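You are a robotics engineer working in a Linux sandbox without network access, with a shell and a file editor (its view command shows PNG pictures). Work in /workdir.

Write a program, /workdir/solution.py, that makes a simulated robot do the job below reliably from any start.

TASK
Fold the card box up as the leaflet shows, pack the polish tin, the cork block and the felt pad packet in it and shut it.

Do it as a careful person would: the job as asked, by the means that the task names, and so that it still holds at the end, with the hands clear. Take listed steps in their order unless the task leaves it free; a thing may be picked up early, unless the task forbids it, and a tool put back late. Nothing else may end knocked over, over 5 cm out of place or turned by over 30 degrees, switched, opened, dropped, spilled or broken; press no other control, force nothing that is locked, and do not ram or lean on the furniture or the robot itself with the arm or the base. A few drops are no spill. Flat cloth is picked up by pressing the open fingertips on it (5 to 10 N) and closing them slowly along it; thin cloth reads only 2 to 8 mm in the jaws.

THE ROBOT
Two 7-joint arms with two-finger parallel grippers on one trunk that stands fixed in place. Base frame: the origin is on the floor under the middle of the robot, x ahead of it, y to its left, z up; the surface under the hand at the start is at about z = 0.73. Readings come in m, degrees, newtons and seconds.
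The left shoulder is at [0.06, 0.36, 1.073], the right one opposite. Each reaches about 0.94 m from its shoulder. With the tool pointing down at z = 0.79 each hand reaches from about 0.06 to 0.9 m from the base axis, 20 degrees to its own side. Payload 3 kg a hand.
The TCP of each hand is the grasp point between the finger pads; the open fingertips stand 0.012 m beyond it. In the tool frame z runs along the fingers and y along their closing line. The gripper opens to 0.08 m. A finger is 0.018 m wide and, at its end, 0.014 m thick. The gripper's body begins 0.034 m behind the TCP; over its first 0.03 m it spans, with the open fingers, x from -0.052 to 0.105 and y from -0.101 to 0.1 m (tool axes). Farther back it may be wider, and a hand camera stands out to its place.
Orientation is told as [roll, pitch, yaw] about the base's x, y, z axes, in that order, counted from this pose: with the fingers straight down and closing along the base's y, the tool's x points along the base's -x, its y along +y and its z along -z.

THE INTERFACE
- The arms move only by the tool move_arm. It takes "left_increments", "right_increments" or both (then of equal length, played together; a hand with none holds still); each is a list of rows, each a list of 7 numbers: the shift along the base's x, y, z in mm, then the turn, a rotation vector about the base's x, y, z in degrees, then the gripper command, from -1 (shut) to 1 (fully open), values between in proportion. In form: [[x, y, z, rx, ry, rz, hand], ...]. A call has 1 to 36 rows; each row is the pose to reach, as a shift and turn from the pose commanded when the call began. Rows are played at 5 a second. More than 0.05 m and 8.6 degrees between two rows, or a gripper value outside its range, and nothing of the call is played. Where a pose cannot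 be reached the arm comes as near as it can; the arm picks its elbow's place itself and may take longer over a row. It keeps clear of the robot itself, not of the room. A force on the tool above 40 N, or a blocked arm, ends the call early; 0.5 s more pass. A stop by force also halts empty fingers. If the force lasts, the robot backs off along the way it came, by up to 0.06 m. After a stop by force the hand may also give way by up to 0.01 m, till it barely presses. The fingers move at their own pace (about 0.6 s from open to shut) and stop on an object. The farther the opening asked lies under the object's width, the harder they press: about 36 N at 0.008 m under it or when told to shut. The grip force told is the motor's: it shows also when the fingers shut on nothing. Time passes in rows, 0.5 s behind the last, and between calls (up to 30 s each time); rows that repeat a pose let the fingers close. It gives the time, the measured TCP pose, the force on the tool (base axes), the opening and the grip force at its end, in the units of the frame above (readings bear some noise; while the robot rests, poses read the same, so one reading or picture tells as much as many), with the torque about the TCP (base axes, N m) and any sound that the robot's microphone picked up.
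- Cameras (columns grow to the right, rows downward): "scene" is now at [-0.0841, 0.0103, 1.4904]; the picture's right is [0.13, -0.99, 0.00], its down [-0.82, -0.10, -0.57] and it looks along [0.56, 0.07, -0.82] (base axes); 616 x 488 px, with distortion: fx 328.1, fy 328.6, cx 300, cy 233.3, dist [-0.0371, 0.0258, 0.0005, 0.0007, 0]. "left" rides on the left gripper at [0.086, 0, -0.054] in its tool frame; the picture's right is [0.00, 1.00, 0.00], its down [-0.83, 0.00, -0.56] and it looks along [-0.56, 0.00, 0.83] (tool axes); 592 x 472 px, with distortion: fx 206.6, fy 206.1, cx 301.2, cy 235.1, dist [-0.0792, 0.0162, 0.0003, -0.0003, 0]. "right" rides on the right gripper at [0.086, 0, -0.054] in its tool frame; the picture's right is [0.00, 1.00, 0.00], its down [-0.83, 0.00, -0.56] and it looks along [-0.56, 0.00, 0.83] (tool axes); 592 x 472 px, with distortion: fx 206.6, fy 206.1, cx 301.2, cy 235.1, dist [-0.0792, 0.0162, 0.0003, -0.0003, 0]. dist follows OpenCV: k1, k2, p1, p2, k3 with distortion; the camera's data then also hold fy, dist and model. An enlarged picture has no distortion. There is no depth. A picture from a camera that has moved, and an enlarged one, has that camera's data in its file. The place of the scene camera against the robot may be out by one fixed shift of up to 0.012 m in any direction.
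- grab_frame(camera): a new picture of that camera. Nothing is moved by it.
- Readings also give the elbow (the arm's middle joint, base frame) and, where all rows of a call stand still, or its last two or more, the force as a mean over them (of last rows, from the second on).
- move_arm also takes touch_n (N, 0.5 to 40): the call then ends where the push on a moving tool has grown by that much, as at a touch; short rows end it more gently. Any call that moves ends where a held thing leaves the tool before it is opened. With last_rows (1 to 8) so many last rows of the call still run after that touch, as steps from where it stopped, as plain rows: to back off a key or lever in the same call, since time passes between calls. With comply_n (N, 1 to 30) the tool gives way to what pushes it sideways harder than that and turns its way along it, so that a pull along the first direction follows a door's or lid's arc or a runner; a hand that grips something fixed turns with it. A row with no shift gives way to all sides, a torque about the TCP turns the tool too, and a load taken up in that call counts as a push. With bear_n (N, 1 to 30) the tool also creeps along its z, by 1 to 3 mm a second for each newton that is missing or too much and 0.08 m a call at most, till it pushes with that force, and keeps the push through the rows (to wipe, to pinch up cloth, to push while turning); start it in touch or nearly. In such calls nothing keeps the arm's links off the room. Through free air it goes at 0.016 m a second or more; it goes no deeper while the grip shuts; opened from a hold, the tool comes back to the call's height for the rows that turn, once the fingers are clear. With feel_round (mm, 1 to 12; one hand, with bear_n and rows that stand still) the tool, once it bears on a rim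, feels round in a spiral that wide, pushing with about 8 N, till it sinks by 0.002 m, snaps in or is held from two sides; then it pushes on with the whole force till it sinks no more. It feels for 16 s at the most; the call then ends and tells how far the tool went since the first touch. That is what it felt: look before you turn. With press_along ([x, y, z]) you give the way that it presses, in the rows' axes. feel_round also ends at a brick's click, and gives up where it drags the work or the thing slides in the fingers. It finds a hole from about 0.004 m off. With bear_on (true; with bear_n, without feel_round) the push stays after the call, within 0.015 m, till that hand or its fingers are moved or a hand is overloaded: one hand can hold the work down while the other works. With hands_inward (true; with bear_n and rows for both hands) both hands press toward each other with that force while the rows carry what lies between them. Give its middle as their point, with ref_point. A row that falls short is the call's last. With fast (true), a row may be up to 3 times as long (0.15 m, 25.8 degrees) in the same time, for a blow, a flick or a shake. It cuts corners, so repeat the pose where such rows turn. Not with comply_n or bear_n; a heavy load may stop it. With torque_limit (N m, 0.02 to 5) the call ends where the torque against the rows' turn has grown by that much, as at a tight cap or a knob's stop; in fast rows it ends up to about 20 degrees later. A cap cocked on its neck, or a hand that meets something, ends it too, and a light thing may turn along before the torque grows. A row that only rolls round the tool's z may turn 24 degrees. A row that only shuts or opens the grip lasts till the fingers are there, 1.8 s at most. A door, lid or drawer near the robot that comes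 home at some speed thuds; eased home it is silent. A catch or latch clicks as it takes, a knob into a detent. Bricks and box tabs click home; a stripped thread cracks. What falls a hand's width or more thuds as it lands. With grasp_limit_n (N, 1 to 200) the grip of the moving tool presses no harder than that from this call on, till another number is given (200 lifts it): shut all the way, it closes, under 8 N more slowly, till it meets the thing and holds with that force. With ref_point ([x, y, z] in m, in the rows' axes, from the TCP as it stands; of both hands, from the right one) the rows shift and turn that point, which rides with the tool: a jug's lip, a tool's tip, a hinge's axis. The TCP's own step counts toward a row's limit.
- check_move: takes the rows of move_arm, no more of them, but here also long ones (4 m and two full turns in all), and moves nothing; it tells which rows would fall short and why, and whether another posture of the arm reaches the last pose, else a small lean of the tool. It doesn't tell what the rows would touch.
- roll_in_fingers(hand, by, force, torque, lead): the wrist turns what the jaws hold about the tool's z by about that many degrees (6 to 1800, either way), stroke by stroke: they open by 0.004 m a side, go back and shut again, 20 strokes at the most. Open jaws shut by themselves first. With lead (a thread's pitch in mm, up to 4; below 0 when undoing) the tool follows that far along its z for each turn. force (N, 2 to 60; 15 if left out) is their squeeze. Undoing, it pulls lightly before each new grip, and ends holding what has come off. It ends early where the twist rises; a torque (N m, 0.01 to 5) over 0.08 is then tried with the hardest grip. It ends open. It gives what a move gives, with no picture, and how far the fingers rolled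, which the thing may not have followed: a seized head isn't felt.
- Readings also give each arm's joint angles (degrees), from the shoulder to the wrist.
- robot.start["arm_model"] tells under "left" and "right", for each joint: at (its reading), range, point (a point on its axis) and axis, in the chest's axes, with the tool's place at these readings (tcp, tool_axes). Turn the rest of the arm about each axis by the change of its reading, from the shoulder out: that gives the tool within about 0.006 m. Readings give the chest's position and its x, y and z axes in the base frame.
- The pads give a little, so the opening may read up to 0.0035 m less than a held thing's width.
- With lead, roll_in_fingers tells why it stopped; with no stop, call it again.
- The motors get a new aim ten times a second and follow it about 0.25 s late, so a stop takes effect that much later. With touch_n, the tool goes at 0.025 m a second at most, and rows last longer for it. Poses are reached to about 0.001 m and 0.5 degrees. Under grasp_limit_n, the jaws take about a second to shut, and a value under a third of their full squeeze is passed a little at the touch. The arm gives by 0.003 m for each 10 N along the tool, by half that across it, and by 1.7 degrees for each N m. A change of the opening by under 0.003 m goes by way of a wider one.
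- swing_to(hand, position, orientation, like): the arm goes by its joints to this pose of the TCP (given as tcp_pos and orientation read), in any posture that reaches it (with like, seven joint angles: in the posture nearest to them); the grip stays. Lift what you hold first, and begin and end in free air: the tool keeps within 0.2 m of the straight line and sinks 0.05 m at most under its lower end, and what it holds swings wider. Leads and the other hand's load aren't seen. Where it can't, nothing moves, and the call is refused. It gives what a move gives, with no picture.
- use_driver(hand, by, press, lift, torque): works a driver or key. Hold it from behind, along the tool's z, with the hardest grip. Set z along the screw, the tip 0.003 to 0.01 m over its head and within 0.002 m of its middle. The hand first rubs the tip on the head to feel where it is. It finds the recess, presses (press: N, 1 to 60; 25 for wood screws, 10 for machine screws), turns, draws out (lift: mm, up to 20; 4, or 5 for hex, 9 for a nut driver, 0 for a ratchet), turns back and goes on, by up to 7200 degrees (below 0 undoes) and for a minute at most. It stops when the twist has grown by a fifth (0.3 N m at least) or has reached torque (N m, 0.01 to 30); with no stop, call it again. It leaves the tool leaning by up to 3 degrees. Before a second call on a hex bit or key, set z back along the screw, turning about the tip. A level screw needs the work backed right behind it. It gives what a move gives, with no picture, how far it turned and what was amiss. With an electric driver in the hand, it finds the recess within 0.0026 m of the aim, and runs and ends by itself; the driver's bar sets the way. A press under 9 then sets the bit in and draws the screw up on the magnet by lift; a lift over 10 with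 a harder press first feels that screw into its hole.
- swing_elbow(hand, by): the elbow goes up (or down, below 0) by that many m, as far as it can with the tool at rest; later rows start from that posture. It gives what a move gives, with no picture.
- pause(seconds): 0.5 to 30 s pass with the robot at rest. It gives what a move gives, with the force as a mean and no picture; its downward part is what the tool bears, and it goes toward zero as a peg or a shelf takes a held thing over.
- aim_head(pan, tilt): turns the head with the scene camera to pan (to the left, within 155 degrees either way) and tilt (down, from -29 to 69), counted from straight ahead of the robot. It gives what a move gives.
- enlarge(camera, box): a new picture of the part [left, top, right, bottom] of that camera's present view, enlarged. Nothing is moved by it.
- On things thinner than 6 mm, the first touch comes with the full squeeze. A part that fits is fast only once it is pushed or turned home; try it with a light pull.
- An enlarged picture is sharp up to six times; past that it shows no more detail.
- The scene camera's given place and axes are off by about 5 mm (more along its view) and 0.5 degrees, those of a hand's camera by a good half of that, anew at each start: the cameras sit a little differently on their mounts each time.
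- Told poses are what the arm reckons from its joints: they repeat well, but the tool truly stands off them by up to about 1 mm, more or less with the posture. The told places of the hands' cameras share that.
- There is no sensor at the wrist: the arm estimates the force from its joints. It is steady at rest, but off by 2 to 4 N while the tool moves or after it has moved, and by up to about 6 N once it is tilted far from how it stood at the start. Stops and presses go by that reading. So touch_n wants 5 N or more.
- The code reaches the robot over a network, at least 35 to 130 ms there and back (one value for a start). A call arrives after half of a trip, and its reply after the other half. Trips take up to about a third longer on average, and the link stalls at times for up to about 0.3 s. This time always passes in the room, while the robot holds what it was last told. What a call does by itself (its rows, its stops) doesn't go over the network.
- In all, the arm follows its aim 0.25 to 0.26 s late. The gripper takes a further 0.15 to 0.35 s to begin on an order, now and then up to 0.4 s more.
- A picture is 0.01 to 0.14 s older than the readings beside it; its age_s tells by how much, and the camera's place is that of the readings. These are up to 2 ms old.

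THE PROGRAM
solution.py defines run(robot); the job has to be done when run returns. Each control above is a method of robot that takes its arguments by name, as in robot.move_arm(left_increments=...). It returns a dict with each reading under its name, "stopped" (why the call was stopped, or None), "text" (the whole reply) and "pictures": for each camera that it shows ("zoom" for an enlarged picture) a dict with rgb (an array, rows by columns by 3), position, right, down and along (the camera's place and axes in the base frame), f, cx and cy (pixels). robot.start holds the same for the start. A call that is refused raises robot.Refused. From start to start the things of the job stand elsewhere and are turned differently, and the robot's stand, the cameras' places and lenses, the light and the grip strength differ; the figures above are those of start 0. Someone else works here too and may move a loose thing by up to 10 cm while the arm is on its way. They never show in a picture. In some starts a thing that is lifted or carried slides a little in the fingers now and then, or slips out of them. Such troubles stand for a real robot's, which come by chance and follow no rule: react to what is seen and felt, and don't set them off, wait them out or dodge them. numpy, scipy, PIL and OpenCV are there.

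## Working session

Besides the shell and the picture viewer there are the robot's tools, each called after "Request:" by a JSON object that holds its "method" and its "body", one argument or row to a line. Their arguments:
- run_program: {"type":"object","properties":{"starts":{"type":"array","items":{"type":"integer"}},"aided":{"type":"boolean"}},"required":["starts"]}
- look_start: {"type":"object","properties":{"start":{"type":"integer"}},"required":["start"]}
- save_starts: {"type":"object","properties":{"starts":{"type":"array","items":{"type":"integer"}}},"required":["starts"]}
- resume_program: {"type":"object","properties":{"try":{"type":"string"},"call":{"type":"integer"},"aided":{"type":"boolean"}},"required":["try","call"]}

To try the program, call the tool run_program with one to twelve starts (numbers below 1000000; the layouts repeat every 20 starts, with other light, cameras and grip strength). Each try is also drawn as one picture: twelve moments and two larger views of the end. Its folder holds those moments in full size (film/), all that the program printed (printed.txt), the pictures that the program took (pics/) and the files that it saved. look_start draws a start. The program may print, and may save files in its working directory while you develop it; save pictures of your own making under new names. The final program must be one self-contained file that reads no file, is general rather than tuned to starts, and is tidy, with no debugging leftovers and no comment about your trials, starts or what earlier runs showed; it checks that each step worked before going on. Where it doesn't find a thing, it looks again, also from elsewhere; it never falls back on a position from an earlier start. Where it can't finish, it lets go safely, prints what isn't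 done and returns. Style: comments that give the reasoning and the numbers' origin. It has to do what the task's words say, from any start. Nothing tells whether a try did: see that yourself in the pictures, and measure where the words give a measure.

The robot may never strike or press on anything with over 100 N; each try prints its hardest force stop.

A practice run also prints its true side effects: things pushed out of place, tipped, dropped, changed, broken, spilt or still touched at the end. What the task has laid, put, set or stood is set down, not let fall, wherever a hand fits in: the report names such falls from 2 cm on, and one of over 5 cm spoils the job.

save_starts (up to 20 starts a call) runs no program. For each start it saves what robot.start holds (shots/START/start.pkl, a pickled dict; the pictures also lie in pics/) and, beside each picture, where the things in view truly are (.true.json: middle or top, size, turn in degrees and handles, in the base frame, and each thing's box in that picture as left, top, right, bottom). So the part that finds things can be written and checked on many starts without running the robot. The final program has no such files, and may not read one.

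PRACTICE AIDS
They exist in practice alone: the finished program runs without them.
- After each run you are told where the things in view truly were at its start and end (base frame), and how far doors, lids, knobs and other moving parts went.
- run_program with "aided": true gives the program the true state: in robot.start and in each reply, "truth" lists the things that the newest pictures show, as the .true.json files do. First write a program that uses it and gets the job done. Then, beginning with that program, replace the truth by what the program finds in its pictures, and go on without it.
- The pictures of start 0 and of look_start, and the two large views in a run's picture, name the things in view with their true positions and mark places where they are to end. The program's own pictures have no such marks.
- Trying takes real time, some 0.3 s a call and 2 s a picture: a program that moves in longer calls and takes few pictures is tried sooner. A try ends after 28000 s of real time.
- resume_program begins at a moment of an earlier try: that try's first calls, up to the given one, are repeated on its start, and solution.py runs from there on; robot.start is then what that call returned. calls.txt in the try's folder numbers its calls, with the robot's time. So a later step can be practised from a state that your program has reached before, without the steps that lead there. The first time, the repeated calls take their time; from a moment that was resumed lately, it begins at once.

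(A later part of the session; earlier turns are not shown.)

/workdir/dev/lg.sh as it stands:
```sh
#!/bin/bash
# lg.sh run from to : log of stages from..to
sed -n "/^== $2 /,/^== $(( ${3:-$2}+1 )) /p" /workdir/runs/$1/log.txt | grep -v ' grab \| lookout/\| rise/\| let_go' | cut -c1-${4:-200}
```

```bash
cd /workdir; dev/lg.sh 035_start1 8 8 150 | head -34; grep -B3 LOOK runs/035_start14/log.txt | grep grab | tail -14 | cut -d' ' -f1 | xargs; grep -B3 LOOK runs/035_start0/log.txt | grep grab | sed -n 21,28p | cut -d' ' -f1 | xargs
```

```text
== 8 the wings and the flap t=412 
240 swin press_lid/lid_rims R(520,-253,220.5) F -2,1,0|2,1,-2  
241 swin press_lid/lid_rims L(524,46,190.3) F -2,0,-2|3,1,-2  bw=29
242  press_lid L(523,-36,81.2) F -1,0,0|2,1,0  
243  press_lid L(523,-88,18.6) F 0,-1,0|2,1,-1  box=525,97,y179,t23 lid=2 bw=22
244  press_lid L(523,-88,17.6) F -5,3,17|3,1,-2  box=525,96,y179,t24
245  bear/press_lid L(523,-88,17.5) F -5,2,24|3,1,-2  
246  bear/press_lid L(523,-88,17.5) F -2,-1,23|2,1,-2  
247  bear/wing L(523,-88,17.4) F -6,3,28|3,1,-2  
248  bear/wing L(523,-88,17.5) F -4,-1,24|3,1,-2  
249 swin wing/lid_rims R(587,-200,125.6) F -4,-1,24|3,0,-2  
250  wing R(665,-172,76.0) F -4,-1,23|3,0,-2  
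251  lift/wing R(661,-171,16.4) F -4,-1,23|3,0,-1  
252  lift/wing R(655,-171,17.8) F -4,-1,24|11,1,-1  Lw=1
253  lift/wing R(655,-171,18.1) F -4,-1,24|14,1,-1  Lw=2
254  lift/wing R(643,-171,35.7) F -4,-2,23|3,0,-1  box=526,95,y179,t24 Lw=0
255  lift/wing R(665,-171,16.5) F -4,-3,23|2,-1,-1  
256  lift/wing R(639,-171,40.6) F -4,-3,22|4,1,-3  box=526,95,y178,t24
257  push_over/wing R(588,-170,20.9) F -4,-4,22|2,0,-2  
258 paus push_over/wing L(522,-89,17.7) R(588,-170,20.8) F -4,-4,22|2,1,-2  
259  push_over/wing R(592,-170,100.5) F -4,-4,20|2,1,-2  
260  wing R(591,-200,121.1) F -4,-4,21|3,-1,-1  box=527,95,y178,t24
261  bear/wing L(522,-89,17.6) F -2,-1,25|4,0,0  
262  bear/wing L(522,-89,17.7) F 2,-2,24|3,0,0  
263 swin wing/lid_rims R(454,-198,125.9) F 2,-2,24|4,0,-1  box=526,95,y178,t24
264  wing R(378,-168,75.3) F 2,-1,24|4,0,-1  
265  lift/wing R(382,-168,15.7) F 1,1,25|1,2,-2  
266  lift/wing R(386,-168,15.7) F 2,0,24|-10,-2,-2  box=526,95,y179,t24
267  lift/wing R(398,-167,35.9) F 3,0,24|3,2,-3  Rw=-1
268  lift/wing R(376,-167,16.2) F 3,0,24|3,-1,-1  
269  lift/wing R(402,-167,41.3) F 3,0,25|2,0,-2  Rw=-2
270  push_over/wing R(453,-168,21.4) F 3,0,24|3,-1,-3  
271 paus push_over/wing L(523,-89,17.7) R(453,-168,21.4) F 3,0,25|3,0,-3  Rw=-1
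272  push_over/wing R(448,-168,101.1) F 4,-2,24|2,0,-2  
364 365 421 422 450 451 464 465 482 483 501 502 515 516
367 368 381 382 408 409 422 423
```

```bash
cd /workdir; dev/lg.sh 035_start1 8 8 150 | sed -n '35,$p' | grep 'lift/\|LOOK\|press_lid L' | head -24; for s in 0 14; do dev/lg.sh 035_start$s 8 8 150 | grep 'lift/\|paus\| lid_flap' | head -22 | cut -c5-; done; grep '^== 2' runs/035_start*/log.txt | cut -c1-220
```

```text
276  lift/lid_flap R(545,-259,12.7) F -2,4,26|2,1,-1  Rbe=85
277  lift/lid_flap R(545,-259,13.3) F -2,4,26|2,-18,0  fl=2
278  lift/lid_flap R(546,-248,35.9) F -2,7,27|0,-15,7  box=525,96,y179,t24 fl=42
279  lift/lid_flap R(545,-271,13.8) F -2,7,27|3,1,-1  fl=18
280  lift/lid_flap R(545,-241,37.6) F -2,6,27|1,-2,-3  box=525,96,y179,t23 fl=56
   LOOK 525.2,104.5,y-1.0 n261 o0.98 flap 80, far wing 0, near wing -1, back wall 20, lid 4
294  press_lid L(522,-52,70.2) F -3,-2,-1|3,1,-2  
295  press_lid L(523,-89,18.8) F -1,-1,0|3,1,-1  box=525,96,y179,t21 lid=2 bw=20
296  press_lid L(523,-89,17.8) F -6,4,16|2,1,-2  box=525,95,y179,t22
297  bear/press_lid L(523,-89,17.7) F -4,2,23|2,0,-1  
298  bear/press_lid L(523,-89,17.7) F -4,0,25|2,1,-2  
302  lift/wing R(660,-174,16.5) F -5,-2,24|3,2,0  
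303  lift/wing R(654,-174,18.4) F -6,-2,25|13,1,-4  Lw=3
304  lift/wing R(643,-174,35.9) F -6,-2,24|2,2,-2  Lw=0
305  lift/wing R(664,-175,16.8) F -6,-2,25|2,0,-2  
306  lift/wing R(642,-174,43.4) F -6,-2,25|12,1,-1  box=526,95,y179,t22 Lw=44
315  lift/wing R(381,-169,15.5) F 0,-1,25|2,0,-1  
316  lift/wing R(386,-168,16.2) F 1,-1,25|-8,0,-2  Rw=-2
317  lift/wing R(397,-169,35.6) F 0,-1,25|4,1,-3  Rw=0
318  lift/wing R(376,-168,16.6) F 0,-1,25|2,1,0  
319  lift/wing R(397,-169,40.6) F 1,-2,24|-10,-2,-1  Rw=40
   LOOK 525.7,102.2,y-1.0 n240 o0.98 flap 100, far wing 100, near wing 99, back wall 20, lid 3
 lift/wing L(540,174,16.4) F 2,1,3|-6,-2,28  
 lift/wing L(533,174,16.7) F 10,1,1|-6,0,28  Rw=2
 lift/wing L(533,174,17.2) F 12,0,0|-7,-1,28  box=399,-89,y0,t25
 lift/wing L(526,175,36.0) F 13,0,-2|-7,0,28  Rw=32
 lift/wing L(543,174,15.2) F 0,0,2|-7,0,28  Rw=12
 lift/wing L(519,173,39.6) F 5,-1,-1|-7,-1,28  Rw=52
paus push_over/wing L(465,174,21.3) R(400,93,17.3) F 0,0,6|-7,0,27  Rw=171
 lift/wing L(260,175,16.4) F 1,1,0|1,1,25  
 lift/wing L(265,176,15.5) F -11,0,2|2,1,24  
 lift/wing L(272,177,34.4) F -9,2,0|4,2,24  box=398,-89,y-1,t25 Lw=29
 lift/wing L(254,176,15.8) F 2,1,1|3,2,24  Lw=10
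 lift/wing L(279,175,39.1) F -2,-2,-2|4,1,24  Lw=48
paus push_over/wing L(334,175,22.3) R(401,93,17.4) F 5,1,6|3,1,24  
swin lid_flap/lid_rims L(424,270,122.7) F 1,1,0|-2,-3,27  
 lift/lid_flap L(426,264,13.1) F 1,2,0|-1,-3,27  
 lift/lid_flap L(425,262,13.5) F 4,23,0|-3,-8,29  box=398,-90,y-1,t25
 lift/lid_flap L(425,255,35.1) F 3,24,12|-3,-9,29  box=397,-90,y-1,t25 fl=35
 lift/lid_flap L(424,275,13.2) F 1,3,1|-3,-8,29  fl=13
 lift/lid_flap L(424,247,36.5) F 2,6,1|-3,-9,29  fl=54
 lid_flap L(424,275,14.8) F 2,1,2|-3,-9,30  fl=24
 lid_flap L(424,206,24.9) F 0,1,4|-3,-9,30  box=398,-90,y-1,t25 fl=145 lid=4
paus lid_flap/lid_rims L(424,206,24.7) R(400,92,17.1) F 1,2,5|-3,-8,28  fl=146
 lift/wing L(663,168,15.3) F 0,0,0|-5,3,22  
 lift/wing L(658,169,17.2) F 10,-2,-2|-6,2,23  Rw=2
 lift/wing L(651,170,35.7) F 8,1,-1|-7,3,22  box=526,-97,y1,t24 lid=2 Rw=31
 lift/wing L(668,168,15.6) F 0,1,0|-7,3,22  Rw=11
 lift/wing L(644,168,39.5) F 4,0,-5|-8,4,21  Rw=51
paus push_over/wing L(590,167,22.7) R(524,86,17.3) F -2,0,3|-7,4,22  Rw=169 wt=89
 lift/wing L(383,166,15.4) F -1,0,-2|0,-1,26  
 lift/wing L(388,167,14.6) F -12,0,1|1,-1,26  Lw=-2
 lift/wing L(396,168,33.1) F -13,2,-2|1,0,24  box=526,-97,y0,t24 Lw=26
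 lift/wing L(378,166,16.1) F -1,2,0|1,0,26  Lw=9
 lift/wing L(403,167,39.1) F -6,1,-5|1,0,26  Lw=49
paus push_over/wing L(458,167,22.3) R(525,86,17.3) F 4,-1,3|1,1,26  Lw=170
swin lid_flap/lid_rims L(548,263,122.3) F -1,0,-2|-3,0,22  
 lift/lid_flap L(547,257,13.1) F 1,1,0|-3,-2,23  
 lift/lid_flap L(548,256,12.4) F 1,19,0|-4,-3,23  box=525,-98,y0,t24 fl=0
 lift/lid_flap L(549,248,33.8) F -2,18,6|-4,-6,22  box=525,-99,y0,t24 fl=35
 lift/lid_flap L(548,268,13.2) F 0,0,0|-3,-6,22  fl=14
 lift/lid_flap L(548,240,36.4) F 1,3,-2|-3,-6,23  fl=53
 lid_flap L(548,268,15.0) F 0,0,-1|-2,-5,24  fl=23
 lid_flap L(549,197,25.7) F 0,2,4|-2,-4,23  fl=145
paus lid_flap/lid_rims L(549,197,25.5) R(525,85,17.0) F 0,1,3|-1,-4,22  
 lid_flap L(548,235,36.5) F 0,-1,0|-1,-3,23  fl=84
runs/035_start0/log.txt:== 2 the far side t=89 [(array([ 0.6, -2.8, -4. , -0.2,  0.2, -0.2]), 0.1), (array([ 3.9, -0.2,  1.6, -0.2, -0. , -0.2]), 0.0)]
runs/035_start1/log.txt:== 2 the far side t=105 [(array([ 1.4, -2.1,  1.8, -0.1,  0. , -0.3]), 0.4), (array([ 2.9,  0.4,  0.1,  0. ,  0.2, -0.2]), 0.4)]
runs/035_start14/log.txt:== 2 the far side t=168 [(array([-0.6,  0.1, -2.5, -0.1,  0.5, -0.2]), -0.2), (array([-0.6, -0.5, -3.8, -0.1,  0.1,  0.2]), 0.1)]
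runs/035_start2/log.txt:== 2 the far side t=108 [(array([-1.3, -1.3,  0.1, -0.1, -0.2, -0.3]), -0.5), (array([-0.2,  3.2, -5.1,  0.1, -0. , -0.1]), 0.1)]
```

```bash
cd /workdir; for s in 0 1 2 14; do dev/lg.sh 035_start$s 2 5 150 | grep 'lift/' | awk '{printf "%s %s %s %s %s| ", substr($2,6,3),$3,$5,$6,$7}' | sed 's/[LR](\([0-9]*\),[-0-9]*,/(\1,/g; s/box=[^ |]*//g' | cut -c1-620; echo; done
```

```text
rai (401,13.4) 1,4,29|0,-1,0  | rai (402,13.3) 1,4,29|-2,-16,2  | rai (401,63.4) 0,4,29|-1,-5,0  iw=15| rai (402,13.1) -1,5,29|0,0,0 iw=-1 wt=6| rai (373,82.8) -1,5,29|-2,-3,2 iw=10 wt=36| 

rai (533,14.0) -2,-1,-2|-1,-3,25  | rai (534,13.7) -1,11,-2|0,-3,25  | rai (533,63.1) -1,6,3|1,-4,25  iw=14| rai (534,13.3) -1,0,0|0,-2,25 iw=-1 wt=3| rai (504,83.6) 1,2,1|0,-2,25 iw=12 wt=48| 

rai (538,13.2) 0,2,28|0,-1,1  | rai (537,13.9) -1,3,28|1,-11,0  | rai (536,63.9) -1,2,28|0,-7,2 iw=14 wt=20| rai (538,13.8) -1,2,28|0,-2,1 iw=-1 wt=4| rai (506,83.6) 0,1,28|0,-4,3  iw=10| 

rai (534,13.6) -2,1,25|-2,0,-1  | rai (534,13.8) -2,1,24|-4,-12,1  | rai (534,62.8) -2,2,25|-2,-5,0  iw=15| rai (535,13.1) -2,2,24|-3,2,2 iw=-1 wt=4| rai (505,83.8) -2,2,26|-1,0,2  iw=11| 
```

```bash
cd /workdir && wc -l dev/p?.py && cat dev/p5.py
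```

```text
  373 dev/p1.py
  338 dev/p2.py
  152 dev/p3.py
  412 dev/p4.py
  477 dev/p5.py
 1752 total


# ---------------------------------------------------------------------------- folding

ENDS = {'far': 1, 'near': -1}    # the sign of u


def hold(hand, tool, point, load):
    """Press the shut fingers on point, so that the force on them is load."""
    hand.go((on_tips(tool, point + 40 * Z), tool, 0), (on_tips(tool, point + 6 * Z), tool))
    hand.tare()
    hand.go((on_tips(tool, point - (2 + load[2] / STIFFNESS) * Z), tool), step=3)
    hand.bear(load)
    if hand.force[2] < load[2] / 2:
        raise Trouble('there is nothing under the holding hand')


def let_go(hand, height=130):
    hand.shift(15 * Z, step=8)
    hand.rise(height)


def finger_side(lean, v, z, up=0, u=0):
    """The hand at the lid's end, leaning outward; its fingers' inner side, up from the tip, at v, z."""
    tool = attitude(-90, lean)
    return vec(u, v, z) - tool @ vec(-9, 0, TIP - up), tool, 0


def on_lid(wall, lid, reach, out=0.0):
    """v, z of the lid, reach from its crease and out from its middle, at these two crease angles."""
    total = wall + lid
    return (vec(WALL_V + WALL_HEIGHT * cos(wall), CARD / 2 + WALL_HEIGHT * sin(wall))
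            + reach * vec(cos(total), sin(total)) + out * vec(sin(total), -cos(total)))


class Flap:
    """A panel that lies on the table and is folded by one shut hand while the other holds.

    x counts outward from the crease at origin; inward is the way that the hand pushes.
    """

    def __init__(self, hand, tool, origin, inward, length):
        self.hand, self.tool, self.origin, self.inward, self.length = hand, tool, origin, inward, length

    def at(self, x, z):
        return on_tips(self.tool, self.origin - self.inward * x + z * Z, self.inward), self.tool, 0

    def edge(self, angle, press, under):
        """The finger against the panel's free edge, press mm into it and under mm below it."""
        return self.at(self.length * cos(angle) + CARD / 2 * sin(angle) - press, self.length * sin(angle) - under)

    def face(self, angle, radius, press):
        out = CARD / 2 - press
        return self.at(radius * cos(angle) + out * sin(angle), CARD / 2 + radius * sin(angle) - out * cos(angle))

    def lift(self, push=10, second=None):
        """Raise the edge by friction until the panel stays up far enough for a finger to get under.

        The edge slips off the finger's end near 20 degrees, so this takes two strokes.
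        """
        hand, length, low = self.hand, self.length, 0.8
        hand.go(self.at(length + 8, 50), self.at(length + 8, 8), self.at(length + 8, 3),
                self.at(length + 7, low), self.at(length + 4, low))
        hand.tare()
        x = length - 5
        for _ in range(5):
            hand.go(self.at(x, low), step=3)
            force = -hand.force @ self.inward
            if force > push - 1.5:
                break
            x -= min(4, (push - force) / 2)
        else:
            raise Trouble('the edge was not felt')
        felt = (self.at(0, 0)[0] - hand.position) @ self.inward + 0.2 * force    # it gives 0.2 mm/N
        self.origin, press = self.origin - self.inward * (felt - length), felt - x
        hand.go(*[self.edge(angle, press + more, 0) for angle, more in
                  ((8, 1), (16, 2), (23, 3), *[(30, 3)] * 8)], step=15)
        hand.go(self.at(length + 8, 0.45 * length), self.at(length + 8, 6), self.at(length + 8, low))
        stroke = second(press) if second else [
            self.edge(angle, share * press, under) for angle, share, under in
            ((10, 1, 2), (18, 1, 4), (26, 1, 5), (34, 0.9, 6), (43, 0.7, 6), (52, 0.6, 6))]
        hand.go(*[self.at(length - x, low) for x in (-2, 3, press, press)], *stroke, step=12)

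    def push_over(self, radius, peak, press=0):
        """From under the raised edge, push the panel round to peak, and aim press mm deeper."""
        hand = self.hand
        hand.go(self.at(self.length + 8, 22), self.at(self.length + 8, 4), self.at(self.length + 3, 3),
                *[self.edge(angle, 3, 9 + max(0, angle - 40) / 20) for angle in (18, *range(30, 81, 10))],
                *[self.face(angle, radius, 2) for angle in (*range(90, peak, 10), peak)], step=10)
        if press:
            hand.shift(1.5 * self.inward - press * Z, step=3)
        hand.bot.wait(SET_TIME)
        hand.go(*[self.face(angle, radius, -3) for angle in (140, 120, 100, 80)],
                self.at(25, radius), self.at(25, 62), self.at(-25, 85), step=15)


class Job(Workplace):
    """The leaflet's steps. Swivels are those that keep the two forearms farthest apart."""

    def step(self, what, act, check):
        """Act and check, up to three times; act is told how often it was tried before."""
        for tried in range(3):
            for part in (lambda: act(tried), check):
                try:
                    if part():
                        return
                except Trouble as trouble:
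                    print(f'{what}: {trouble}')
                    self.retreat()
        raise GiveUp(f'{what} did not work')

    def hold_base(self, u, v, load):
        tool = attitude(0, 16)
        self.back.swing((on_tips(tool, vec(u, v, 130)), tool), 45)
        hold(self.back, tool, vec(u, v, CARD), load)

    def hold_rim(self, lean):
        tool = attitude(90, -lean)
        self.front.swing((on_tips(tool, vec(0, -110, 140)), tool), 45)
        hold(self.front, tool, vec(0, RIM_V, RIM_Z), 20 * Z)

    # ------------------------------------------------------------------------ 2: sides

    def side(self, end):
        name, sign = f'{end} side', ENDS[end]

        def act(tried):
            flap = Flap(self.front, attitude(90, -22), vec(sign * SIDE_U, -16, 0), -sign * U, 48.5)
            clear = (vec(0, -115, 135), flap.tool)
            self.front.swing(clear)
            # A little preload against the push, or the arm's give lets the blank slide.
            self.hold_base(-sign * 15, 72, vec(-sign * 4, 0, 27))
            self.front.go((flap.at(56, 60)[0] - 20 * V, flap.tool))
            if self.box.angles[name] < 15:
                flap.lift()
                self.front.go(flap.at(56, 40))
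            # Over the base the hand must keep away from the holder. The ears meet the card at 136
            # degrees and bend back; the last stretch takes 22 N, to which the arm gives way.
            flap.origin = flap.origin - 46 * V
            flap.push_over(38, 155, press=5.5 + 3 * tried)
            self.front.go(clear)
            let_go(self.back)

        expected = {name: 88, f'{end} front ear': -28, f'{end} back ear': -28}
        self.step(f'Folding the {name}', act, lambda: self.inspect(expected)[name] > 80)

    # ------------------------------------------------------------------------ 3, 6: ears

    def ear(self, hand, tool, sign, way, peak):
        """Swing an ear in with a fingertip's corner; way is the sign of v at its end of the side."""
        corners = TIP_CORNERS @ tool.T

        def at(angle, z=25, off=0):
            along = vec(-sign * sin(angle), way * cos(angle), 0)
            push = vec(-sign * cos(angle), -way * sin(angle), 0)
            ahead = corners @ push
            corner = np.average(corners, 0, np.exp((ahead - ahead.max()) / 1.5))
            corner += push * (ahead.max() - corner @ push)
            corner[2] = corners[:, 2].min()
            return vec(sign * SIDE_U, way * EAR_V, z) + 40 * along - (CARD / 2 + off) * push - corner, tool, 0

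        # Pressing the sides down has bent the ears outward by up to 45 degrees.
        hand.go(at(-65, 60), at(-65), *[at(angle) for angle in (*range(-50, peak, 10), peak)])
        self.bot.wait(SET_TIME)
        hand.go(*[at(angle, off=2) for angle in (*range(peak, 55, -20), 55)], at(55, 60))

    def ears(self, which):
        names, way = [f'{end} {which} ear' for end in ENDS], -1 if which == 'front' else 1
        hand, tool = self.front if way < 0 else self.back, attitude(-90 * way, -10 if way < 0 else 18)

        def act(tried):
            hand.swing((vec(0, 170 * way, 150), tool), 0 if way < 0 else 20)
            if way < 0:
                self.hold_base(0, 75, 20 * Z)
            else:
                self.hold_rim(12)
            for name, sign in zip(names, ENDS.values()):
                if self.box.angles[name] < 65:
                    self.ear(hand, tool, sign, way, 150)
            hand.go((vec(0, 170 * way, 150), tool))
            let_go(self.bot.other(hand))

        def check():
            angles = self.inspect(dict.fromkeys(names, 84))
            return min(angles[name] for name in names) >= 65

        self.step(f'Folding the {which} ears', act, check)

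    # ------------------------------------------------------------------------ 4, 5: front wall

    def raise_front(self, tried):
        """The wall, its top and the inner wall rise as one strip, 101 long."""
        hand, flap = self.front, Flap(self.front, attitude(), vec(0, -WALL_V, 0), V, 101)

        def strip(angle, radius, lean, u=-28):
            tool = attitude(0, -lean)
            corners = TIP_CORNERS @ tool.T
            point = flap.origin + vec(u, -radius * cos(angle), radius * sin(angle))
            return point - corners[corners[:, 1] > 0].mean(0), tool, 0

        hand.swing(flap.at(120, 130), -20)
        self.hold_base(45, 60, vec(0, 3, 27))
        flap.lift(9, lambda press: [
            flap.edge(8, press + 1, 3), strip(16, 90, 7, 0), strip(26, 87, 14, 0), strip(38, 83, 22, -10),
            strip(50, 80, 30, -20), strip(65, 78, 30), strip(80, 78, 30), strip(92, 78, 30)])
        self.bot.wait(3)
        hand.go(strip(70, 80, 30), strip(45, 85, 30), strip(30, 115, 30), step=20)
        hand.shift(vec(0, -20, 70))
        let_go(self.back)

    def roll_front(self, tried):
        """One open finger rolls the strip over the ears; then the jaws pinch its tabs to their slots."""
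        hand, wide = self.front, 42

        def pad(inside, z, lean, opening=wide):
            """The end of the inner finger's pad, inside mm behind the front crease."""
            tool = attitude(0, -lean)
            return vec(-28, inside - WALL_V, z) - tool @ vec(0, opening / 2, TIP), tool, opening

        hand.swing(pad(-125, 130, 30), -20)
        self.hold_base(45, 60, vec(0, 3, 27))
        hand.go(*[pad(-125, 55, 30)] * 3, pad(-105, 55, 30))
        hand.go(pad(-60, 60, 30), pad(-35, 72, 30), pad(-12, 78, 30), step=12)
        hand.go(pad(5, 78, 30), pad(20, 74, 30), pad(31, 66, 30), pad(35, 56, 30), pad(38, 44, 20),
                pad(40, 34, 10), step=6)
        # The outer finger now backs the wall, and the palm needs the holder's room.
        let_go(self.back, 100)
        self.back.shift(vec(0, 120, 50))
        hand.tare()
        for _ in range(2):
            # The fingertip follows the inner wall's face down; on its edge it would wedge.
            hand.go(*[pad(inside, z, 0, inside + 1.5) for inside, z in
                      ((40.5, 30), (37, 25), (33, 19), (29, 14), (25, 10)) for _ in range(4)])
            # Leaning inward brings the squeeze to the inner wall's foot, where the tabs are.
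            hand.go(*[pad(23, 6, -8, 26.5)] * 2, *[pad(20, 4.5, -18, 26.5)] * 4)
            hand.go(*[(*pad(12, 4.5, -18, 18)[:2], 0)] * 15)
            hand.go(*[(*pad(8.3, 7, 0, 9.8)[:2], 0)] * 6)
            # Two layers with an ear between them are 9.8 thick; a tab off its slot makes it 18.
            if hand.width < 13:
                # The palm lies on the rim. It drives the tabs home if the jaws let the card slide.
                hand.grip(0, grasp_limit_n=12)
                for load in (20, 29):
                    if self.bot.clicks < 2:
                        hand.bear(load * Z)
                        self.bot.wait(1)
                hand.go(pad(8.3, 7, 0, 9.8)[:2], step=3, grasp_limit_n=200)
            if self.bot.clicks:
                hand.grip(24)
                return hand.rise(130)
            # The inner wall springs out and would hang on the finger, unless that gives it room.
            hand.go(*[pad(40.5, 8, 0)] * 5, *[pad(58, 8, 0, 60)] * 4, pad(58, 50, 0, 60), step=10)
            hand.go(*[pad(40.5, 50, 0)] * 4)
        hand.rise(130)

    def front_wall(self):
        locked = {'front wall': 90, 'wall top': 90, 'inner wall': 90}
        self.step('Raising the front wall', self.raise_front,
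                  lambda: self.inspect({'front wall': 36, 'wall top': 22})['front wall'] > 20)
        self.bot.clicks = 0    # each of the two tabs clicks as it locks
        self.step('Rolling in the inner wall', self.roll_front,
                  lambda: self.inspect(locked)['front wall'] > 80 and self.bot.clicks)
        self.set_box(self.box.changed(locked | {f'{end} {part}': 90 for end in ENDS for part in ('side', 'front ear')}))

    # ------------------------------------------------------------------------ 7: back wall

    def raise_back(self, tried):
        """Pulling the rim tips the tray and lifts the lid's end, so that a finger gets under it."""
        hand = self.back
        self.hold_rim(0)
        hand.swing(finger_side(30, 365, 120), -25)
        flat = self.box.angles['back wall'] < 8
        if flat:
            self.front.shift(-12 * V, step=3)
        hand.go(finger_side(30, 365, 34), finger_side(30, 327, 34), step=15)
        if flat:
            self.front.shift(12 * V, step=3)
        # The lid gives a little too, so the wall is upright when the finger is at 103 degrees.
        arc = [finger_side(36 if angle < 20 else 40, WALL_V + radius * cos(angle), radius * sin(angle))
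               for angle, radius in ((15, 236), (25, 232), (35, 228), (50, 224), (60, 223), (70, 223),
                                     (80, 223), (90, 223), (97, 222), (103, 221))]
        hand.go(*arc, step=20)
        hand.go(*arc[-2:0:-1])
        hand.shift(60 * V, vec(0, 60, 80))
        let_go(self.front)

    def back_wall(self):
        self.step('Raising the back wall', self.raise_back,
                  lambda: self.inspect({'back wall': 25, 'lid': 11}, 280)['back wall'] > 14)

    # ------------------------------------------------------------------------ 8: wings and flap

    def press_lid(self):
        """Lay the lid flat, which rocks the tray back. Returns the poses by which to let it rise."""
        hand, wall, lid = self.front, self.box.angles['back wall'], self.box.angles['lid']

        def pose(rocked):
            slope = wall + lid - rocked
            tool = attitude(90, -20 - max(0, slope - 36) / 2)
            corners = TIP_CORNERS @ tool.T
            touching = corners[np.argsort(corners @ vec(0, -sin(slope), cos(slope)))[:2]].mean(0)
            v, z = on_lid(max(0, wall - rocked), min(lid, slope), 50, -CARD / 2)
            return vec(0, v, z) - touching, tool, 0

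        self.back.swing((vec(0, 360, HIGH), attitude(-90, 20)), -20)
        hand.swing((vec(0, 60, 190), pose(-15)[1]), 65)
        hand.go(pose(-15))
        hand.tare()
        hand.go(*[pose(rocked) for rocked in np.linspace(0, wall + lid, 8)], step=12)
        hand.shift(-9 * Z, step=3)
        hand.bear(25 * Z)
        return [pose(rocked) for rocked in np.linspace(wall + lid, -10, 8)]

    def wing(self, end):
        name, sign = f'{end} wing', ENDS[end]
        flap = Flap(self.back, attitude(-90, 28), vec(sign * WING_U, 278, 0), -sign * U, 40)
        self.front.bear(vec(-sign * 4, 0, 25))
        self.back.swing((flap.at(-30, 110)[0] + 30 * V, flap.tool), -20)
        self.back.go(flap.at(48, 60))
        if self.box.angles[name] < 15:
            flap.lift()
        flap.push_over(30, 172)
        self.back.shift(vec(0, 30, 20))

    def lid_flap(self):
        """The flap is left short of square: its spring against the inner wall keeps the lid shut."""
        hand, flap = self.back, Flap(self.back, attitude(-90), vec(25, FLAP_V, 0), -V, 39.5)

        def face(angle, lean):
            return finger_side(lean, flap.origin[1] + 30 * cos(angle), CARD / 2 + 30 * sin(angle), u=25)

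        self.front.bear(vec(0, -3, 25))
        hand.swing(flap.at(50, 110), -15)
        if self.box.angles['flap'] < 15:
            flap.lift(8)
        hand.go(flap.at(48, 20), flap.at(48, 3))
        hand.go(flap.at(42, 3), *[flap.edge(angle, 3, 9) for angle in (18, 30, 40)],
                face(45, 5), face(60, 12), face(75, 20), *[face(angle, 25) for angle in range(90, 136, 15)], step=10)
        self.bot.wait(SET_TIME)
        hand.go(*[face(angle, 25) for angle in (115, 95, 75, 60)])
        hand.shift(vec(0, 40, 60))

    def lid_rims(self):
        expected = {'flap': 77, 'far wing': 98, 'near wing': 98, 'back wall': 21, 'lid': 7}

        def to_do():
            # A wing that stands under 90 degrees comes down on the side's top, not inside it.
            return [name for name in ('far wing', 'near wing', 'flap') if self.box.angles[name] < expected[name] - 9]

        def act(tried):
            way_up = self.press_lid()
            for name in to_do():
                self.lid_flap() if name == 'flap' else self.wing(name.split()[0])
            self.back.shift(vec(0, 90, 40))
            self.front.go(*way_up, (vec(0, 0, 190), way_up[-1][1]), step=15)

        def check():
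            self.inspect(expected, 280)
            return not to_do()

        self.step('Folding the wings and the flap', act, check)

    # ------------------------------------------------------------------------ packing

    def is_packed(self, thing):
        """On the floor of the box, where the wings and the flap come down past it."""
        u, v, _ = self.box.frame.from_base(thing.points()).T
        return abs(u).max() < 77 and v.min() > -76 and v.max() < 88

    def free_spot(self, thing):
        """Its own spot, unless something that has slipped lies there."""
        others = [self.box.frame.from_base(other.points())[:, :2] for other in self.things
                  if other is not thing and self.in_tray(other)]
        half = thing.size[:2] / 2

        def merit(spot):
            # The fingers stand 18 off the thing at its height, and 30 at the rim's.
            room = min(75 - abs(spot[0]) - half[0], spot[1] - half[1] + 55, 68 - spot[1] - half[1])
            for points in others:
                for size in (half, vec(9, half[1] + 16)):
                    room = min(room, (abs(points - spot) - size).max(1).min())
            return min(room, 4) - 0.02 * np.linalg.norm(spot - thing.spot)

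        return max((thing.spot + (u, v) for u in range(-90, 91, 3) for v in range(-75, 76, 3)), key=merit)

    def pack(self, thing):
        def routes(hand):
            frame, (u, v) = self.box.frame, self.free_spot(thing)
            start = frame.from_base(thing.frame.origin)
            # From the lid's end, round the open lid on the far side, where there is table below.
            ways = [[(u, v)], [(160, start[1]), (160, v), (u, v)]]
            return [[Frame(*frame.to_base(vec(*stop, 0))[:2], frame.yaw) for stop in way] for way in ways]

        self.move_thing(thing, lambda: self.is_packed(thing), routes, CARD)

    # ------------------------------------------------------------------------ 9: shut

    def shut(self, tried):
        hand, holder = self.back, self.front
        rest = self.box.angles['back wall'] + self.box.angles['lid']
        lying = rest < 60    # else it was shut before and has sprung up halfway

        def creases(slope):
            # The back wall takes most of the bend.
            wall = min(90, self.box.angles['back wall'] + 0.83 * (slope - rest))
            return wall, slope - wall

        def under(slope):
            return finger_side(36, *on_lid(*creases(slope), 173, CARD / 2), up=26)

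        def push(slope):
            tool, normal = attitude(-90, 36), vec(0, -sin(slope), cos(slope))
            point = vec(0, *on_lid(*creases(slope), np.interp(slope, [120, 150], [152 if lying else 125, 140]), CARD / 2))
            return point - tool @ (TIP * Z) - normal * 9 * abs(tool[:, 0] @ normal), tool, 0

        def tuck(v, z):
            tool = attitude(90, -38)
            return vec(0, v, z) - tool @ vec(-9, 0, TIP), tool, 0

        self.hold_rim(38)
        if lying:
            position, tool, _ = under(min(13, rest - 9))
            hand.swing((position + vec(0, 45, 90), tool), -20)
            hand.go((position + 25 * V, tool, 0), (position, tool))
            hand.tare()
            hand.go(*map(under, (20, 30, 40, 50)), *map(push, range(60, 121, 10)), step=20)
        else:
            hand.swing(push(min(rest, 120) - 25), -20)
            hand.tare()
            hand.go(*map(push, range(int(min(rest, 120)) - 15, 121, 10)), step=20)
        hand.go(*map(push, (126, 132, 138, 145, 153)), step=10)
        # The wings are in and steady the box. The flap would land on the rim, so it is tucked in.
        holder.go(tuck(-74, 68), tuck(-105, 80), tuck(-105, 88), step=10)
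        hand.go(push(157), push(160), step=8)
        holder.go(tuck(-88, 88), tuck(-73, 88), step=5)
        self.bot.move({hand: [push(163), push(166), push(169)],
                       holder: [tuck(-74, 80), tuck(-75, 72), tuck(-76, 66)]}, step=5)
        holder.go(tuck(-85, 68), tuck(-150, 100), step=10)
        for slope in (173, 176, 178, 180, 182, 184):
            hand.go(push(slope), step=5)
            if hand.force[2] > 13:
                break
        self.bot.wait(SET_TIME + 1)
        hand.shift(20 * Z, step=3)
        hand.shift(vec(0, 100, 100))

    def is_shut(self):
        self.bot.wait(3)
        angles = self.inspect({'back wall': 88, 'lid': 92})
        return angles['back wall'] > 80 and angles['back wall'] + angles['lid'] > 174

    # ------------------------------------------------------------------------ the whole job

    def stages(self):
        return [('finding everything', self.survey),
                ('making room', self.make_room),
                *[(f'the {end} side', lambda end=end: self.side(end)) for end in ENDS],
                ('the front ears', lambda: self.ears('front')),
                ('the front wall', self.front_wall),
                ('the back ears', lambda: self.ears('back')),
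                ('the back wall', self.back_wall),
                ('the wings and the flap', self.lid_rims),
                *[(f'packing the {thing.name}', lambda thing=thing: self.pack(thing)) for thing in self.things],
                ('looking at the packed box', lambda: self.inspect({}, 280)),
                ('shutting the lid', lambda: self.step('Shutting the lid', self.shut, self.is_shut))]


def run(robot):
    job = Job(robot)
    stages = job.stages()
    for number, (_, stage) in enumerate(stages):
        try:
            stage()
        except (GiveUp, Trouble) as reason:
            job.retreat()
            print(f'Stopped: {reason}. Not done: {", ".join(name for name, _ in stages[number:])}.')
            return
    print('The box is folded, packed and shut.')
```

```bash
cd /workdir && cat dev/p1.py
```

```text
"""Fold a flat card blank into a box, pack three things in it and shut it.

Lengths are in mm, angles in degrees and forces in N. Folding is written in the box's own
frame: the origin is on the table under the middle of the base, v points to the lid, u
across it away from the robot, z up. If the lid lies to the right, that frame is a mirror
image and the hands swap their parts.

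Every step looks with the hand cameras, acts, looks again and is repeated if it did not take.
"""
import itertools

import cv2
import numpy as np
from scipy.spatial import cKDTree
from scipy.spatial.transform import Rotation


class Trouble(Exception):
    """A move or a step went wrong; the step may be tried again."""


class GiveUp(Exception):
    """The job cannot be finished."""


# ---------------------------------------------------------------------------- geometry

TABLE_Z = 730.0                  # as given; each hand feels its own exact figure later
U, V, Z = np.eye(3)
DOWN = np.diag([-1.0, 1, -1])    # the tool's axes at roll = pitch = yaw = 0


def sin(angle):
    return np.sin(np.radians(angle))


def cos(angle):
    return np.cos(np.radians(angle))


def vec(*numbers):
    return np.array(numbers, float)


def turn(rotation_vector):
    return cv2.Rodrigues(np.radians(np.asarray(rotation_vector, float)))[0]


def rotation_between(first, second):
    return Rotation.from_matrix(second @ first.T).as_rotvec(degrees=True)


def yaw_of(tool):
    return np.degrees(np.arctan2(-tool[0, 1], tool[1, 1]))


def attitude(yaw=0, lean=0):
    """Tool axes: turned about the vertical by yaw, then its top leaning toward +v."""
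    return turn(-lean * U) @ turn(yaw * Z) @ DOWN


class Frame:
    """A frame on the table, with u turned by yaw from the base's x; mirror = -1 flips v."""

    def __init__(self, x=0, y=0, yaw=0, mirror=1):
        self.x, self.y, self.yaw, self.mirror = x, y, yaw, mirror
        self.origin = vec(x, y, TABLE_Z)
        self.flip = np.diag([1.0, mirror, 1])
        self.axes = turn(yaw * Z) @ self.flip

    def to_base(self, points):
        return np.asarray(points) @ self.axes.T + self.origin

    def from_base(self, points):
        return (np.asarray(points) - self.origin) @ self.axes

    def moved(self, dx, dy, dyaw):
        return Frame(self.x + dx, self.y + dy, self.yaw + dyaw, self.mirror)


ROOM = Frame()


# ---------------------------------------------------------------------------- the robot

TIP = 12.3         # how far the fingertips stand beyond the TCP
TIP_CORNERS = np.array([[x, y, TIP] for x in (-9, 9) for y in (-14, 14)])    # fingers shut
STIFFNESS = 3.3    # N/mm: the arm gives 3 mm to 10 N
OPEN = 80


def skin(xs, ys, zs, spacing=7):
    """Points on the faces of a block."""
    grid = np.stack(np.meshgrid(*[np.linspace(a, b, int((b - a) / spacing) + 2)
                                  for a, b in (xs, ys, zs)], indexing='ij'), -1)
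    outside = np.ones(grid.shape[:3], bool)
    outside[1:-1, 1:-1, 1:-1] = False
    return grid[outside]


def hand_shape():
    """One finger and the rest of the hand as points in tool axes (given sizes and pictures)."""
    root = skin((-10.5, 10.5), (0, 26), (-36, -6))
    root[:, 1] *= np.interp(root[:, 2], [-24, -6], [1, 14 / 26])
    palm = skin((-31, 31), (-102, 102), (-112, -36), 9)
    palm[:, 0] *= np.interp(palm[:, 2], [-112, -60, -36], [1, 0.9, 0.7])
    camera = skin((-16, 16), (-16, 16), (-16, 16)) @ turn(34 * V) + [88, 0, -68]
    wrist = [[47 * cos(a), 47 * sin(a), z] for a in range(0, 360, 15) for z in range(-300, -110, 15)]
    return (np.vstack([skin((-9, 9), (0, 14), (-6, TIP)), root]),
            np.vstack([palm, camera, wrist, skin((30, 80), (-6, 6), (-105, -75)),
                       skin((-52, -30), (-16, 16), (-86, -44))]))


FINGER, HAND_BODY = hand_shape()


def on_tips(tool, point, toward=None):
    """The TCP position that puts the shut fingers' lowest edge at point.

    Of that edge, the middle counts, or the foremost part in the direction toward.
    """
    corners = TIP_CORNERS @ tool.T
    lowest = corners[corners[:, 2] < corners[:, 2].min() + 1.5]
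    spot = vec(*lowest.mean(0)[:2], corners[:, 2].min())
    if toward is not None:
        spot += toward * ((lowest @ toward).max() - spot @ toward)
    return point - spot


def hand_points(position, axes, opening):
    finger = FINGER + opening / 2 * V
    return np.vstack([finger, finger * [1, -1, 1], HAND_BODY]) @ axes.T + position


class Arm:
    """Kinematics and rough shape of one arm, in the base frame."""

    def __init__(self, name, start):
        model = start['arm_model'][name]
        chest, axes = 1000 * np.array(start['chest position']), np.array(start['chest axes'])
        self.side = 1 if name == 'left' else -1
        self.rest, self.range = np.array(model['at']), np.array(model['range'])
        self.points = 1000 * np.array(model['point']) @ axes + chest
        self.axes = np.array(model['axis']) @ axes
        self.tcp = 1000 * np.array(model['tcp']) @ axes + chest
        self.tool = (np.array(model['tool_axes']) @ axes).T

    def forward(self, joints):
        """The tool's position and axes, and a point and the direction of each joint's axis."""
        rotation, shift, points, axes = np.eye(3), np.zeros(3), [], []
        for point, axis, change in zip(self.points, self.axes, joints - self.rest):
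            points.append(rotation @ point + shift)
            axes.append(rotation @ axis)
            step = turn(axes[-1] * change)
            rotation, shift = step @ rotation, step @ (shift - points[-1]) + points[-1]
        return rotation @ self.tcp + shift, rotation @ self.tool, np.array(points), np.array(axes)

    def solve(self, position, tool, swivel):
        """Elbow-up joint angles with the third joint at swivel, or None if there are none."""
        way = position - self.points[0]
        heading = -self.side * np.degrees(np.arctan2(way[1], way[0]))
        yaw = self.side * yaw_of(tool)
        joints = vec(heading - swivel, 30, swivel, 110, 0, 40, yaw + heading)
        free = [0, 1, 3, 4, 5, 6]
        for _ in range(40):
            tcp, now, points, axes = self.forward(joints)
            error = np.r_[(position - tcp) / 1000, np.radians(rotation_between(now, tool))]
            if abs(error).max() < 5e-4:
                middle = self.range[6].mean()
                joints[6] = (joints[6] - middle + 180) % 360 + middle - 180
                return joints if self.slack(joints) > 0 else None
            jacobian = np.vstack([np.cross(axes, tcp - points).T / 1000, axes.T])[:, free]
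            step = np.linalg.solve(jacobian.T @ jacobian + 1e-4 * np.eye(6), jacobian.T @ error)
            joints[free] += np.degrees(step) * min(1, 0.3 / abs(step).max())
        return None

    def slack(self, joints):
        return min((joints - self.range[:, 0]).min(), (self.range[:, 1] - joints).min())

    def balls(self, joints):
        """Rows of x, y, z, radius that cover the arm from the shoulder to the wrist."""
        _, tool, p, a = self.forward(joints)
        upper = a[2] * np.sign(a[2] @ (p[2] - p[1]))
        fore = a[4] * np.sign(a[4] @ (p[4] - p[3]))
        inner = -self.side * a[5]    # the forearm passes the wrist on its inner side
        links = [(p[1] - 60 * a[1], p[1] + 60 * a[1], 60),
                 (p[2] - 220 * upper, p[2] - 70 * upper, 60),
                 (p[3] - 60 * a[3], p[3] + 60 * a[3], 62),
                 (p[4] - 310 * fore, p[4] - 210 * fore, 60),
                 (p[4] - 200 * fore + 70 * inner, p[4] - 50 * fore + 85 * inner, 38),
                 (p[4] - 10 * inner, p[4] + 80 * inner, 52),
                 (p[6] - 160 * tool[:, 2], p[6] - 25 * tool[:, 2], 46)]
        return np.vstack([np.c_[np.linspace(one, other, 5), np.full(5, radius)]
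                          for one, other, radius in links])


class Hand:
    """One hand. Poses are (position, tool axes[, opening]) in the frame it works in."""

    def __init__(self, bot, name):
        self.bot, self.name = bot, name
        self.arm = Arm(name, bot.robot.start)
        self.frame = ROOM
        self.table_error = 0.0         # the height at which this hand feels the table
        self.mount = np.zeros(6)       # shift and turn of its camera from the told place
        self.card_colour = None        # the card as its camera shows it
        self.zero = np.zeros(3)        # the force reading in free air
        self.opening = min(OPEN, self.width)
        self.sync()

    def reading(self, name):
        return np.array(self.bot.reply[f'{self.name}_{name}'], float)

    @property
    def width(self):
        return 1000 * float(self.reading('grip_width'))

    @property
    def joints(self):
        return self.reading('joint angles')

    @property
    def force(self):
        return (self.reading('ft_force') - self.zero) @ self.frame.axes

    @property
    def position(self):
        return self.frame.from_base(self.measured()[0]) - self.table_error * Z

    @property
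    def aim(self):
        """The commanded pose."""
        position, tool = self.target
        return (self.frame.from_base(position) - self.table_error * Z,
                self.frame.axes.T @ tool @ self.frame.flip)

    def measured(self):
        tool = Rotation.from_euler('xyz', self.reading('orientation'), degrees=True).as_matrix()
        return 1000 * self.reading('tcp_pos'), tool @ DOWN

    def in_base(self, pose):
        return (self.frame.to_base(pose[0]) + self.table_error * Z,
                self.frame.axes @ pose[1] @ self.frame.flip)

    def points(self):
        return hand_points(*self.measured(), self.width)

    def sync(self):
        self.target = self.measured()

    def tare(self):
        """In free air: count forces, and further moves, from what is read now."""
        self.zero = self.reading('ft_force')
        self.sync()

    def go(self, *poses, **options):
        return self.bot.move({self: poses}, **options)

    def shift(self, *shifts, **options):
        position, tool = self.aim
        return self.go(*[(position + shift, tool) for shift in shifts], **options)

    def grip(self, opening, **options):
        """Five rows: the fingers take up to 0.75 s to begin and 0.6 s to travel."""
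        return self.go(*[(*self.aim, opening)] * 5, **options)

    def rise(self, height, **options):
        position, tool = self.aim
        if position[2] < height - 1:
            self.go((vec(*position[:2], height), tool), **options)

    def swing(self, pose, swivel=0):
        """Go through free air by the joints, so that the posture is known at the end.

        Rows let the elbow drift until the forearms meet or a joint runs out.
        """
        position, tool = self.in_base(pose)
        joints = self.arm.solve(position, tool, swivel)
        if joints is None:
            raise Trouble(f'the {self.name} hand cannot reach {position.round()}')
        orientation = Rotation.from_matrix(tool @ DOWN).as_euler('xyz', degrees=True)
        self.bot.call('swing_to', hand=self.name, position=(position / 1000).tolist(),
                      orientation=orientation.tolist(), like=joints.tolist())
        self.sync()
        if np.linalg.norm(self.target[0] - position) > 8:
            raise Trouble(f'the {self.name} arm stopped on its way: {self.bot.reply["stopped"]}')

    def feel_level(self, level, depth):
        """Touch down on a surface that should be at level, and note this hand's error of height."""
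        self.tare()
        if not self.shift(-depth * Z, step=2, touch_n=6):
            sole = (TIP_CORNERS @ self.aim[1].T)[:, 2].min()
            self.table_error += self.position[2] + sole - level + 0.06 * self.force[2]

    def bear(self, load):
        """Correct the aim until the force on the tool is load."""
        for _ in range(3):
            missing = load - self.force
            if abs(missing).max() < 3.5:
                break
            self.shift(np.clip(-missing / STIFFNESS, -6, 6), step=3)


class Bot:
    """The robot: turns paths into rows and keeps the newest readings."""

    def __init__(self, robot):
        self.robot, self.reply = robot, robot.start
        self.clicks = 0    # heard so far
        self.left, self.right = Hand(self, 'left'), Hand(self, 'right')
        self.hands = (self.left, self.right)

    def other(self, hand):
        return self.right if hand is self.left else self.left

    def call(self, control, **arguments):
        try:
            self.reply = getattr(self.robot, control)(**arguments)
        except self.robot.Refused as refusal:
            raise Trouble(f'{control} was refused: {refusal}') from None
        self.clicks += sum(line.count('click') for line in self.reply['text'].splitlines() if 'heard' in line)
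        return self.reply

    def wait(self, seconds):
        self.call('pause', seconds=seconds)

    def move(self, paths, step=30, **options):
        """Take the hands through their poses together, by at most step mm and 7 degrees a row.

        Returns False if a touch that was asked for ended the move.
        """
        rows = {hand: [(*hand.target, hand.opening)] for hand in paths}
        for poses in zip(*paths.values()):
            legs = []
            for hand, pose in zip(paths, poses):
                start, tool, opening = rows[hand][-1]
                end, end_tool = hand.in_base(pose)
                legs.append((start, end - start, tool, rotation_between(tool, end_tool),
                             pose[2] if len(pose) > 2 else opening))
            count = max(max(np.linalg.norm(leg[1]) / step, np.linalg.norm(leg[3]) / 7) for leg in legs)
            count = max(1, int(np.ceil(count - 1e-6)))
            for hand, (start, shift, tool, rotation, opening) in zip(paths, legs):
                rows[hand] += [(start + part * shift, turn(part * rotation) @ tool, opening)
                               for part in np.arange(1, count + 1) / count]
        self.keep_hands_apart(rows)
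        for first in range(1, len(rows[next(iter(rows))]), 36):
            if not self.play({hand: rows[hand][first:first + 36] for hand in rows}, options):
                return False
        return True

    def play(self, rows, options):
        increments = {f'{hand.name}_increments': [
            [*(position - hand.target[0]).tolist(), *rotation_between(hand.target[1], tool).tolist(),
             float(opening / 40 - 1)] for position, tool, opening in rows[hand]] for hand in rows}
        reply = self.call('move_arm', **increments, **options)
        short = 'out of reach' in reply['text']
        for hand in rows:
            hand.target, hand.opening = rows[hand][-1][:2], rows[hand][-1][2]
        # A stop ends the other hand's push too.
        for hand in self.hands if reply['stopped'] else rows if short else ():
            hand.sync()
        if short or (reply['stopped'] and 'touch_n' not in options):
            raise Trouble(reply['stopped'] or 'a pose was out of reach')
        return not reply['stopped']

    def keep_hands_apart(self, rows):
        """The robot keeps its arms apart by itself, but not the hands."""
        count = len(rows[next(iter(rows))])
        for row in range(count - 1, 0, -2):
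            one, other = [hand_points(*rows[hand][row]) if hand in rows else hand.points()
                          for hand in self.hands]
            if cKDTree(one).query(other, distance_upper_bound=5)[0].min() < 3:
                raise Trouble('the hands would meet')
```

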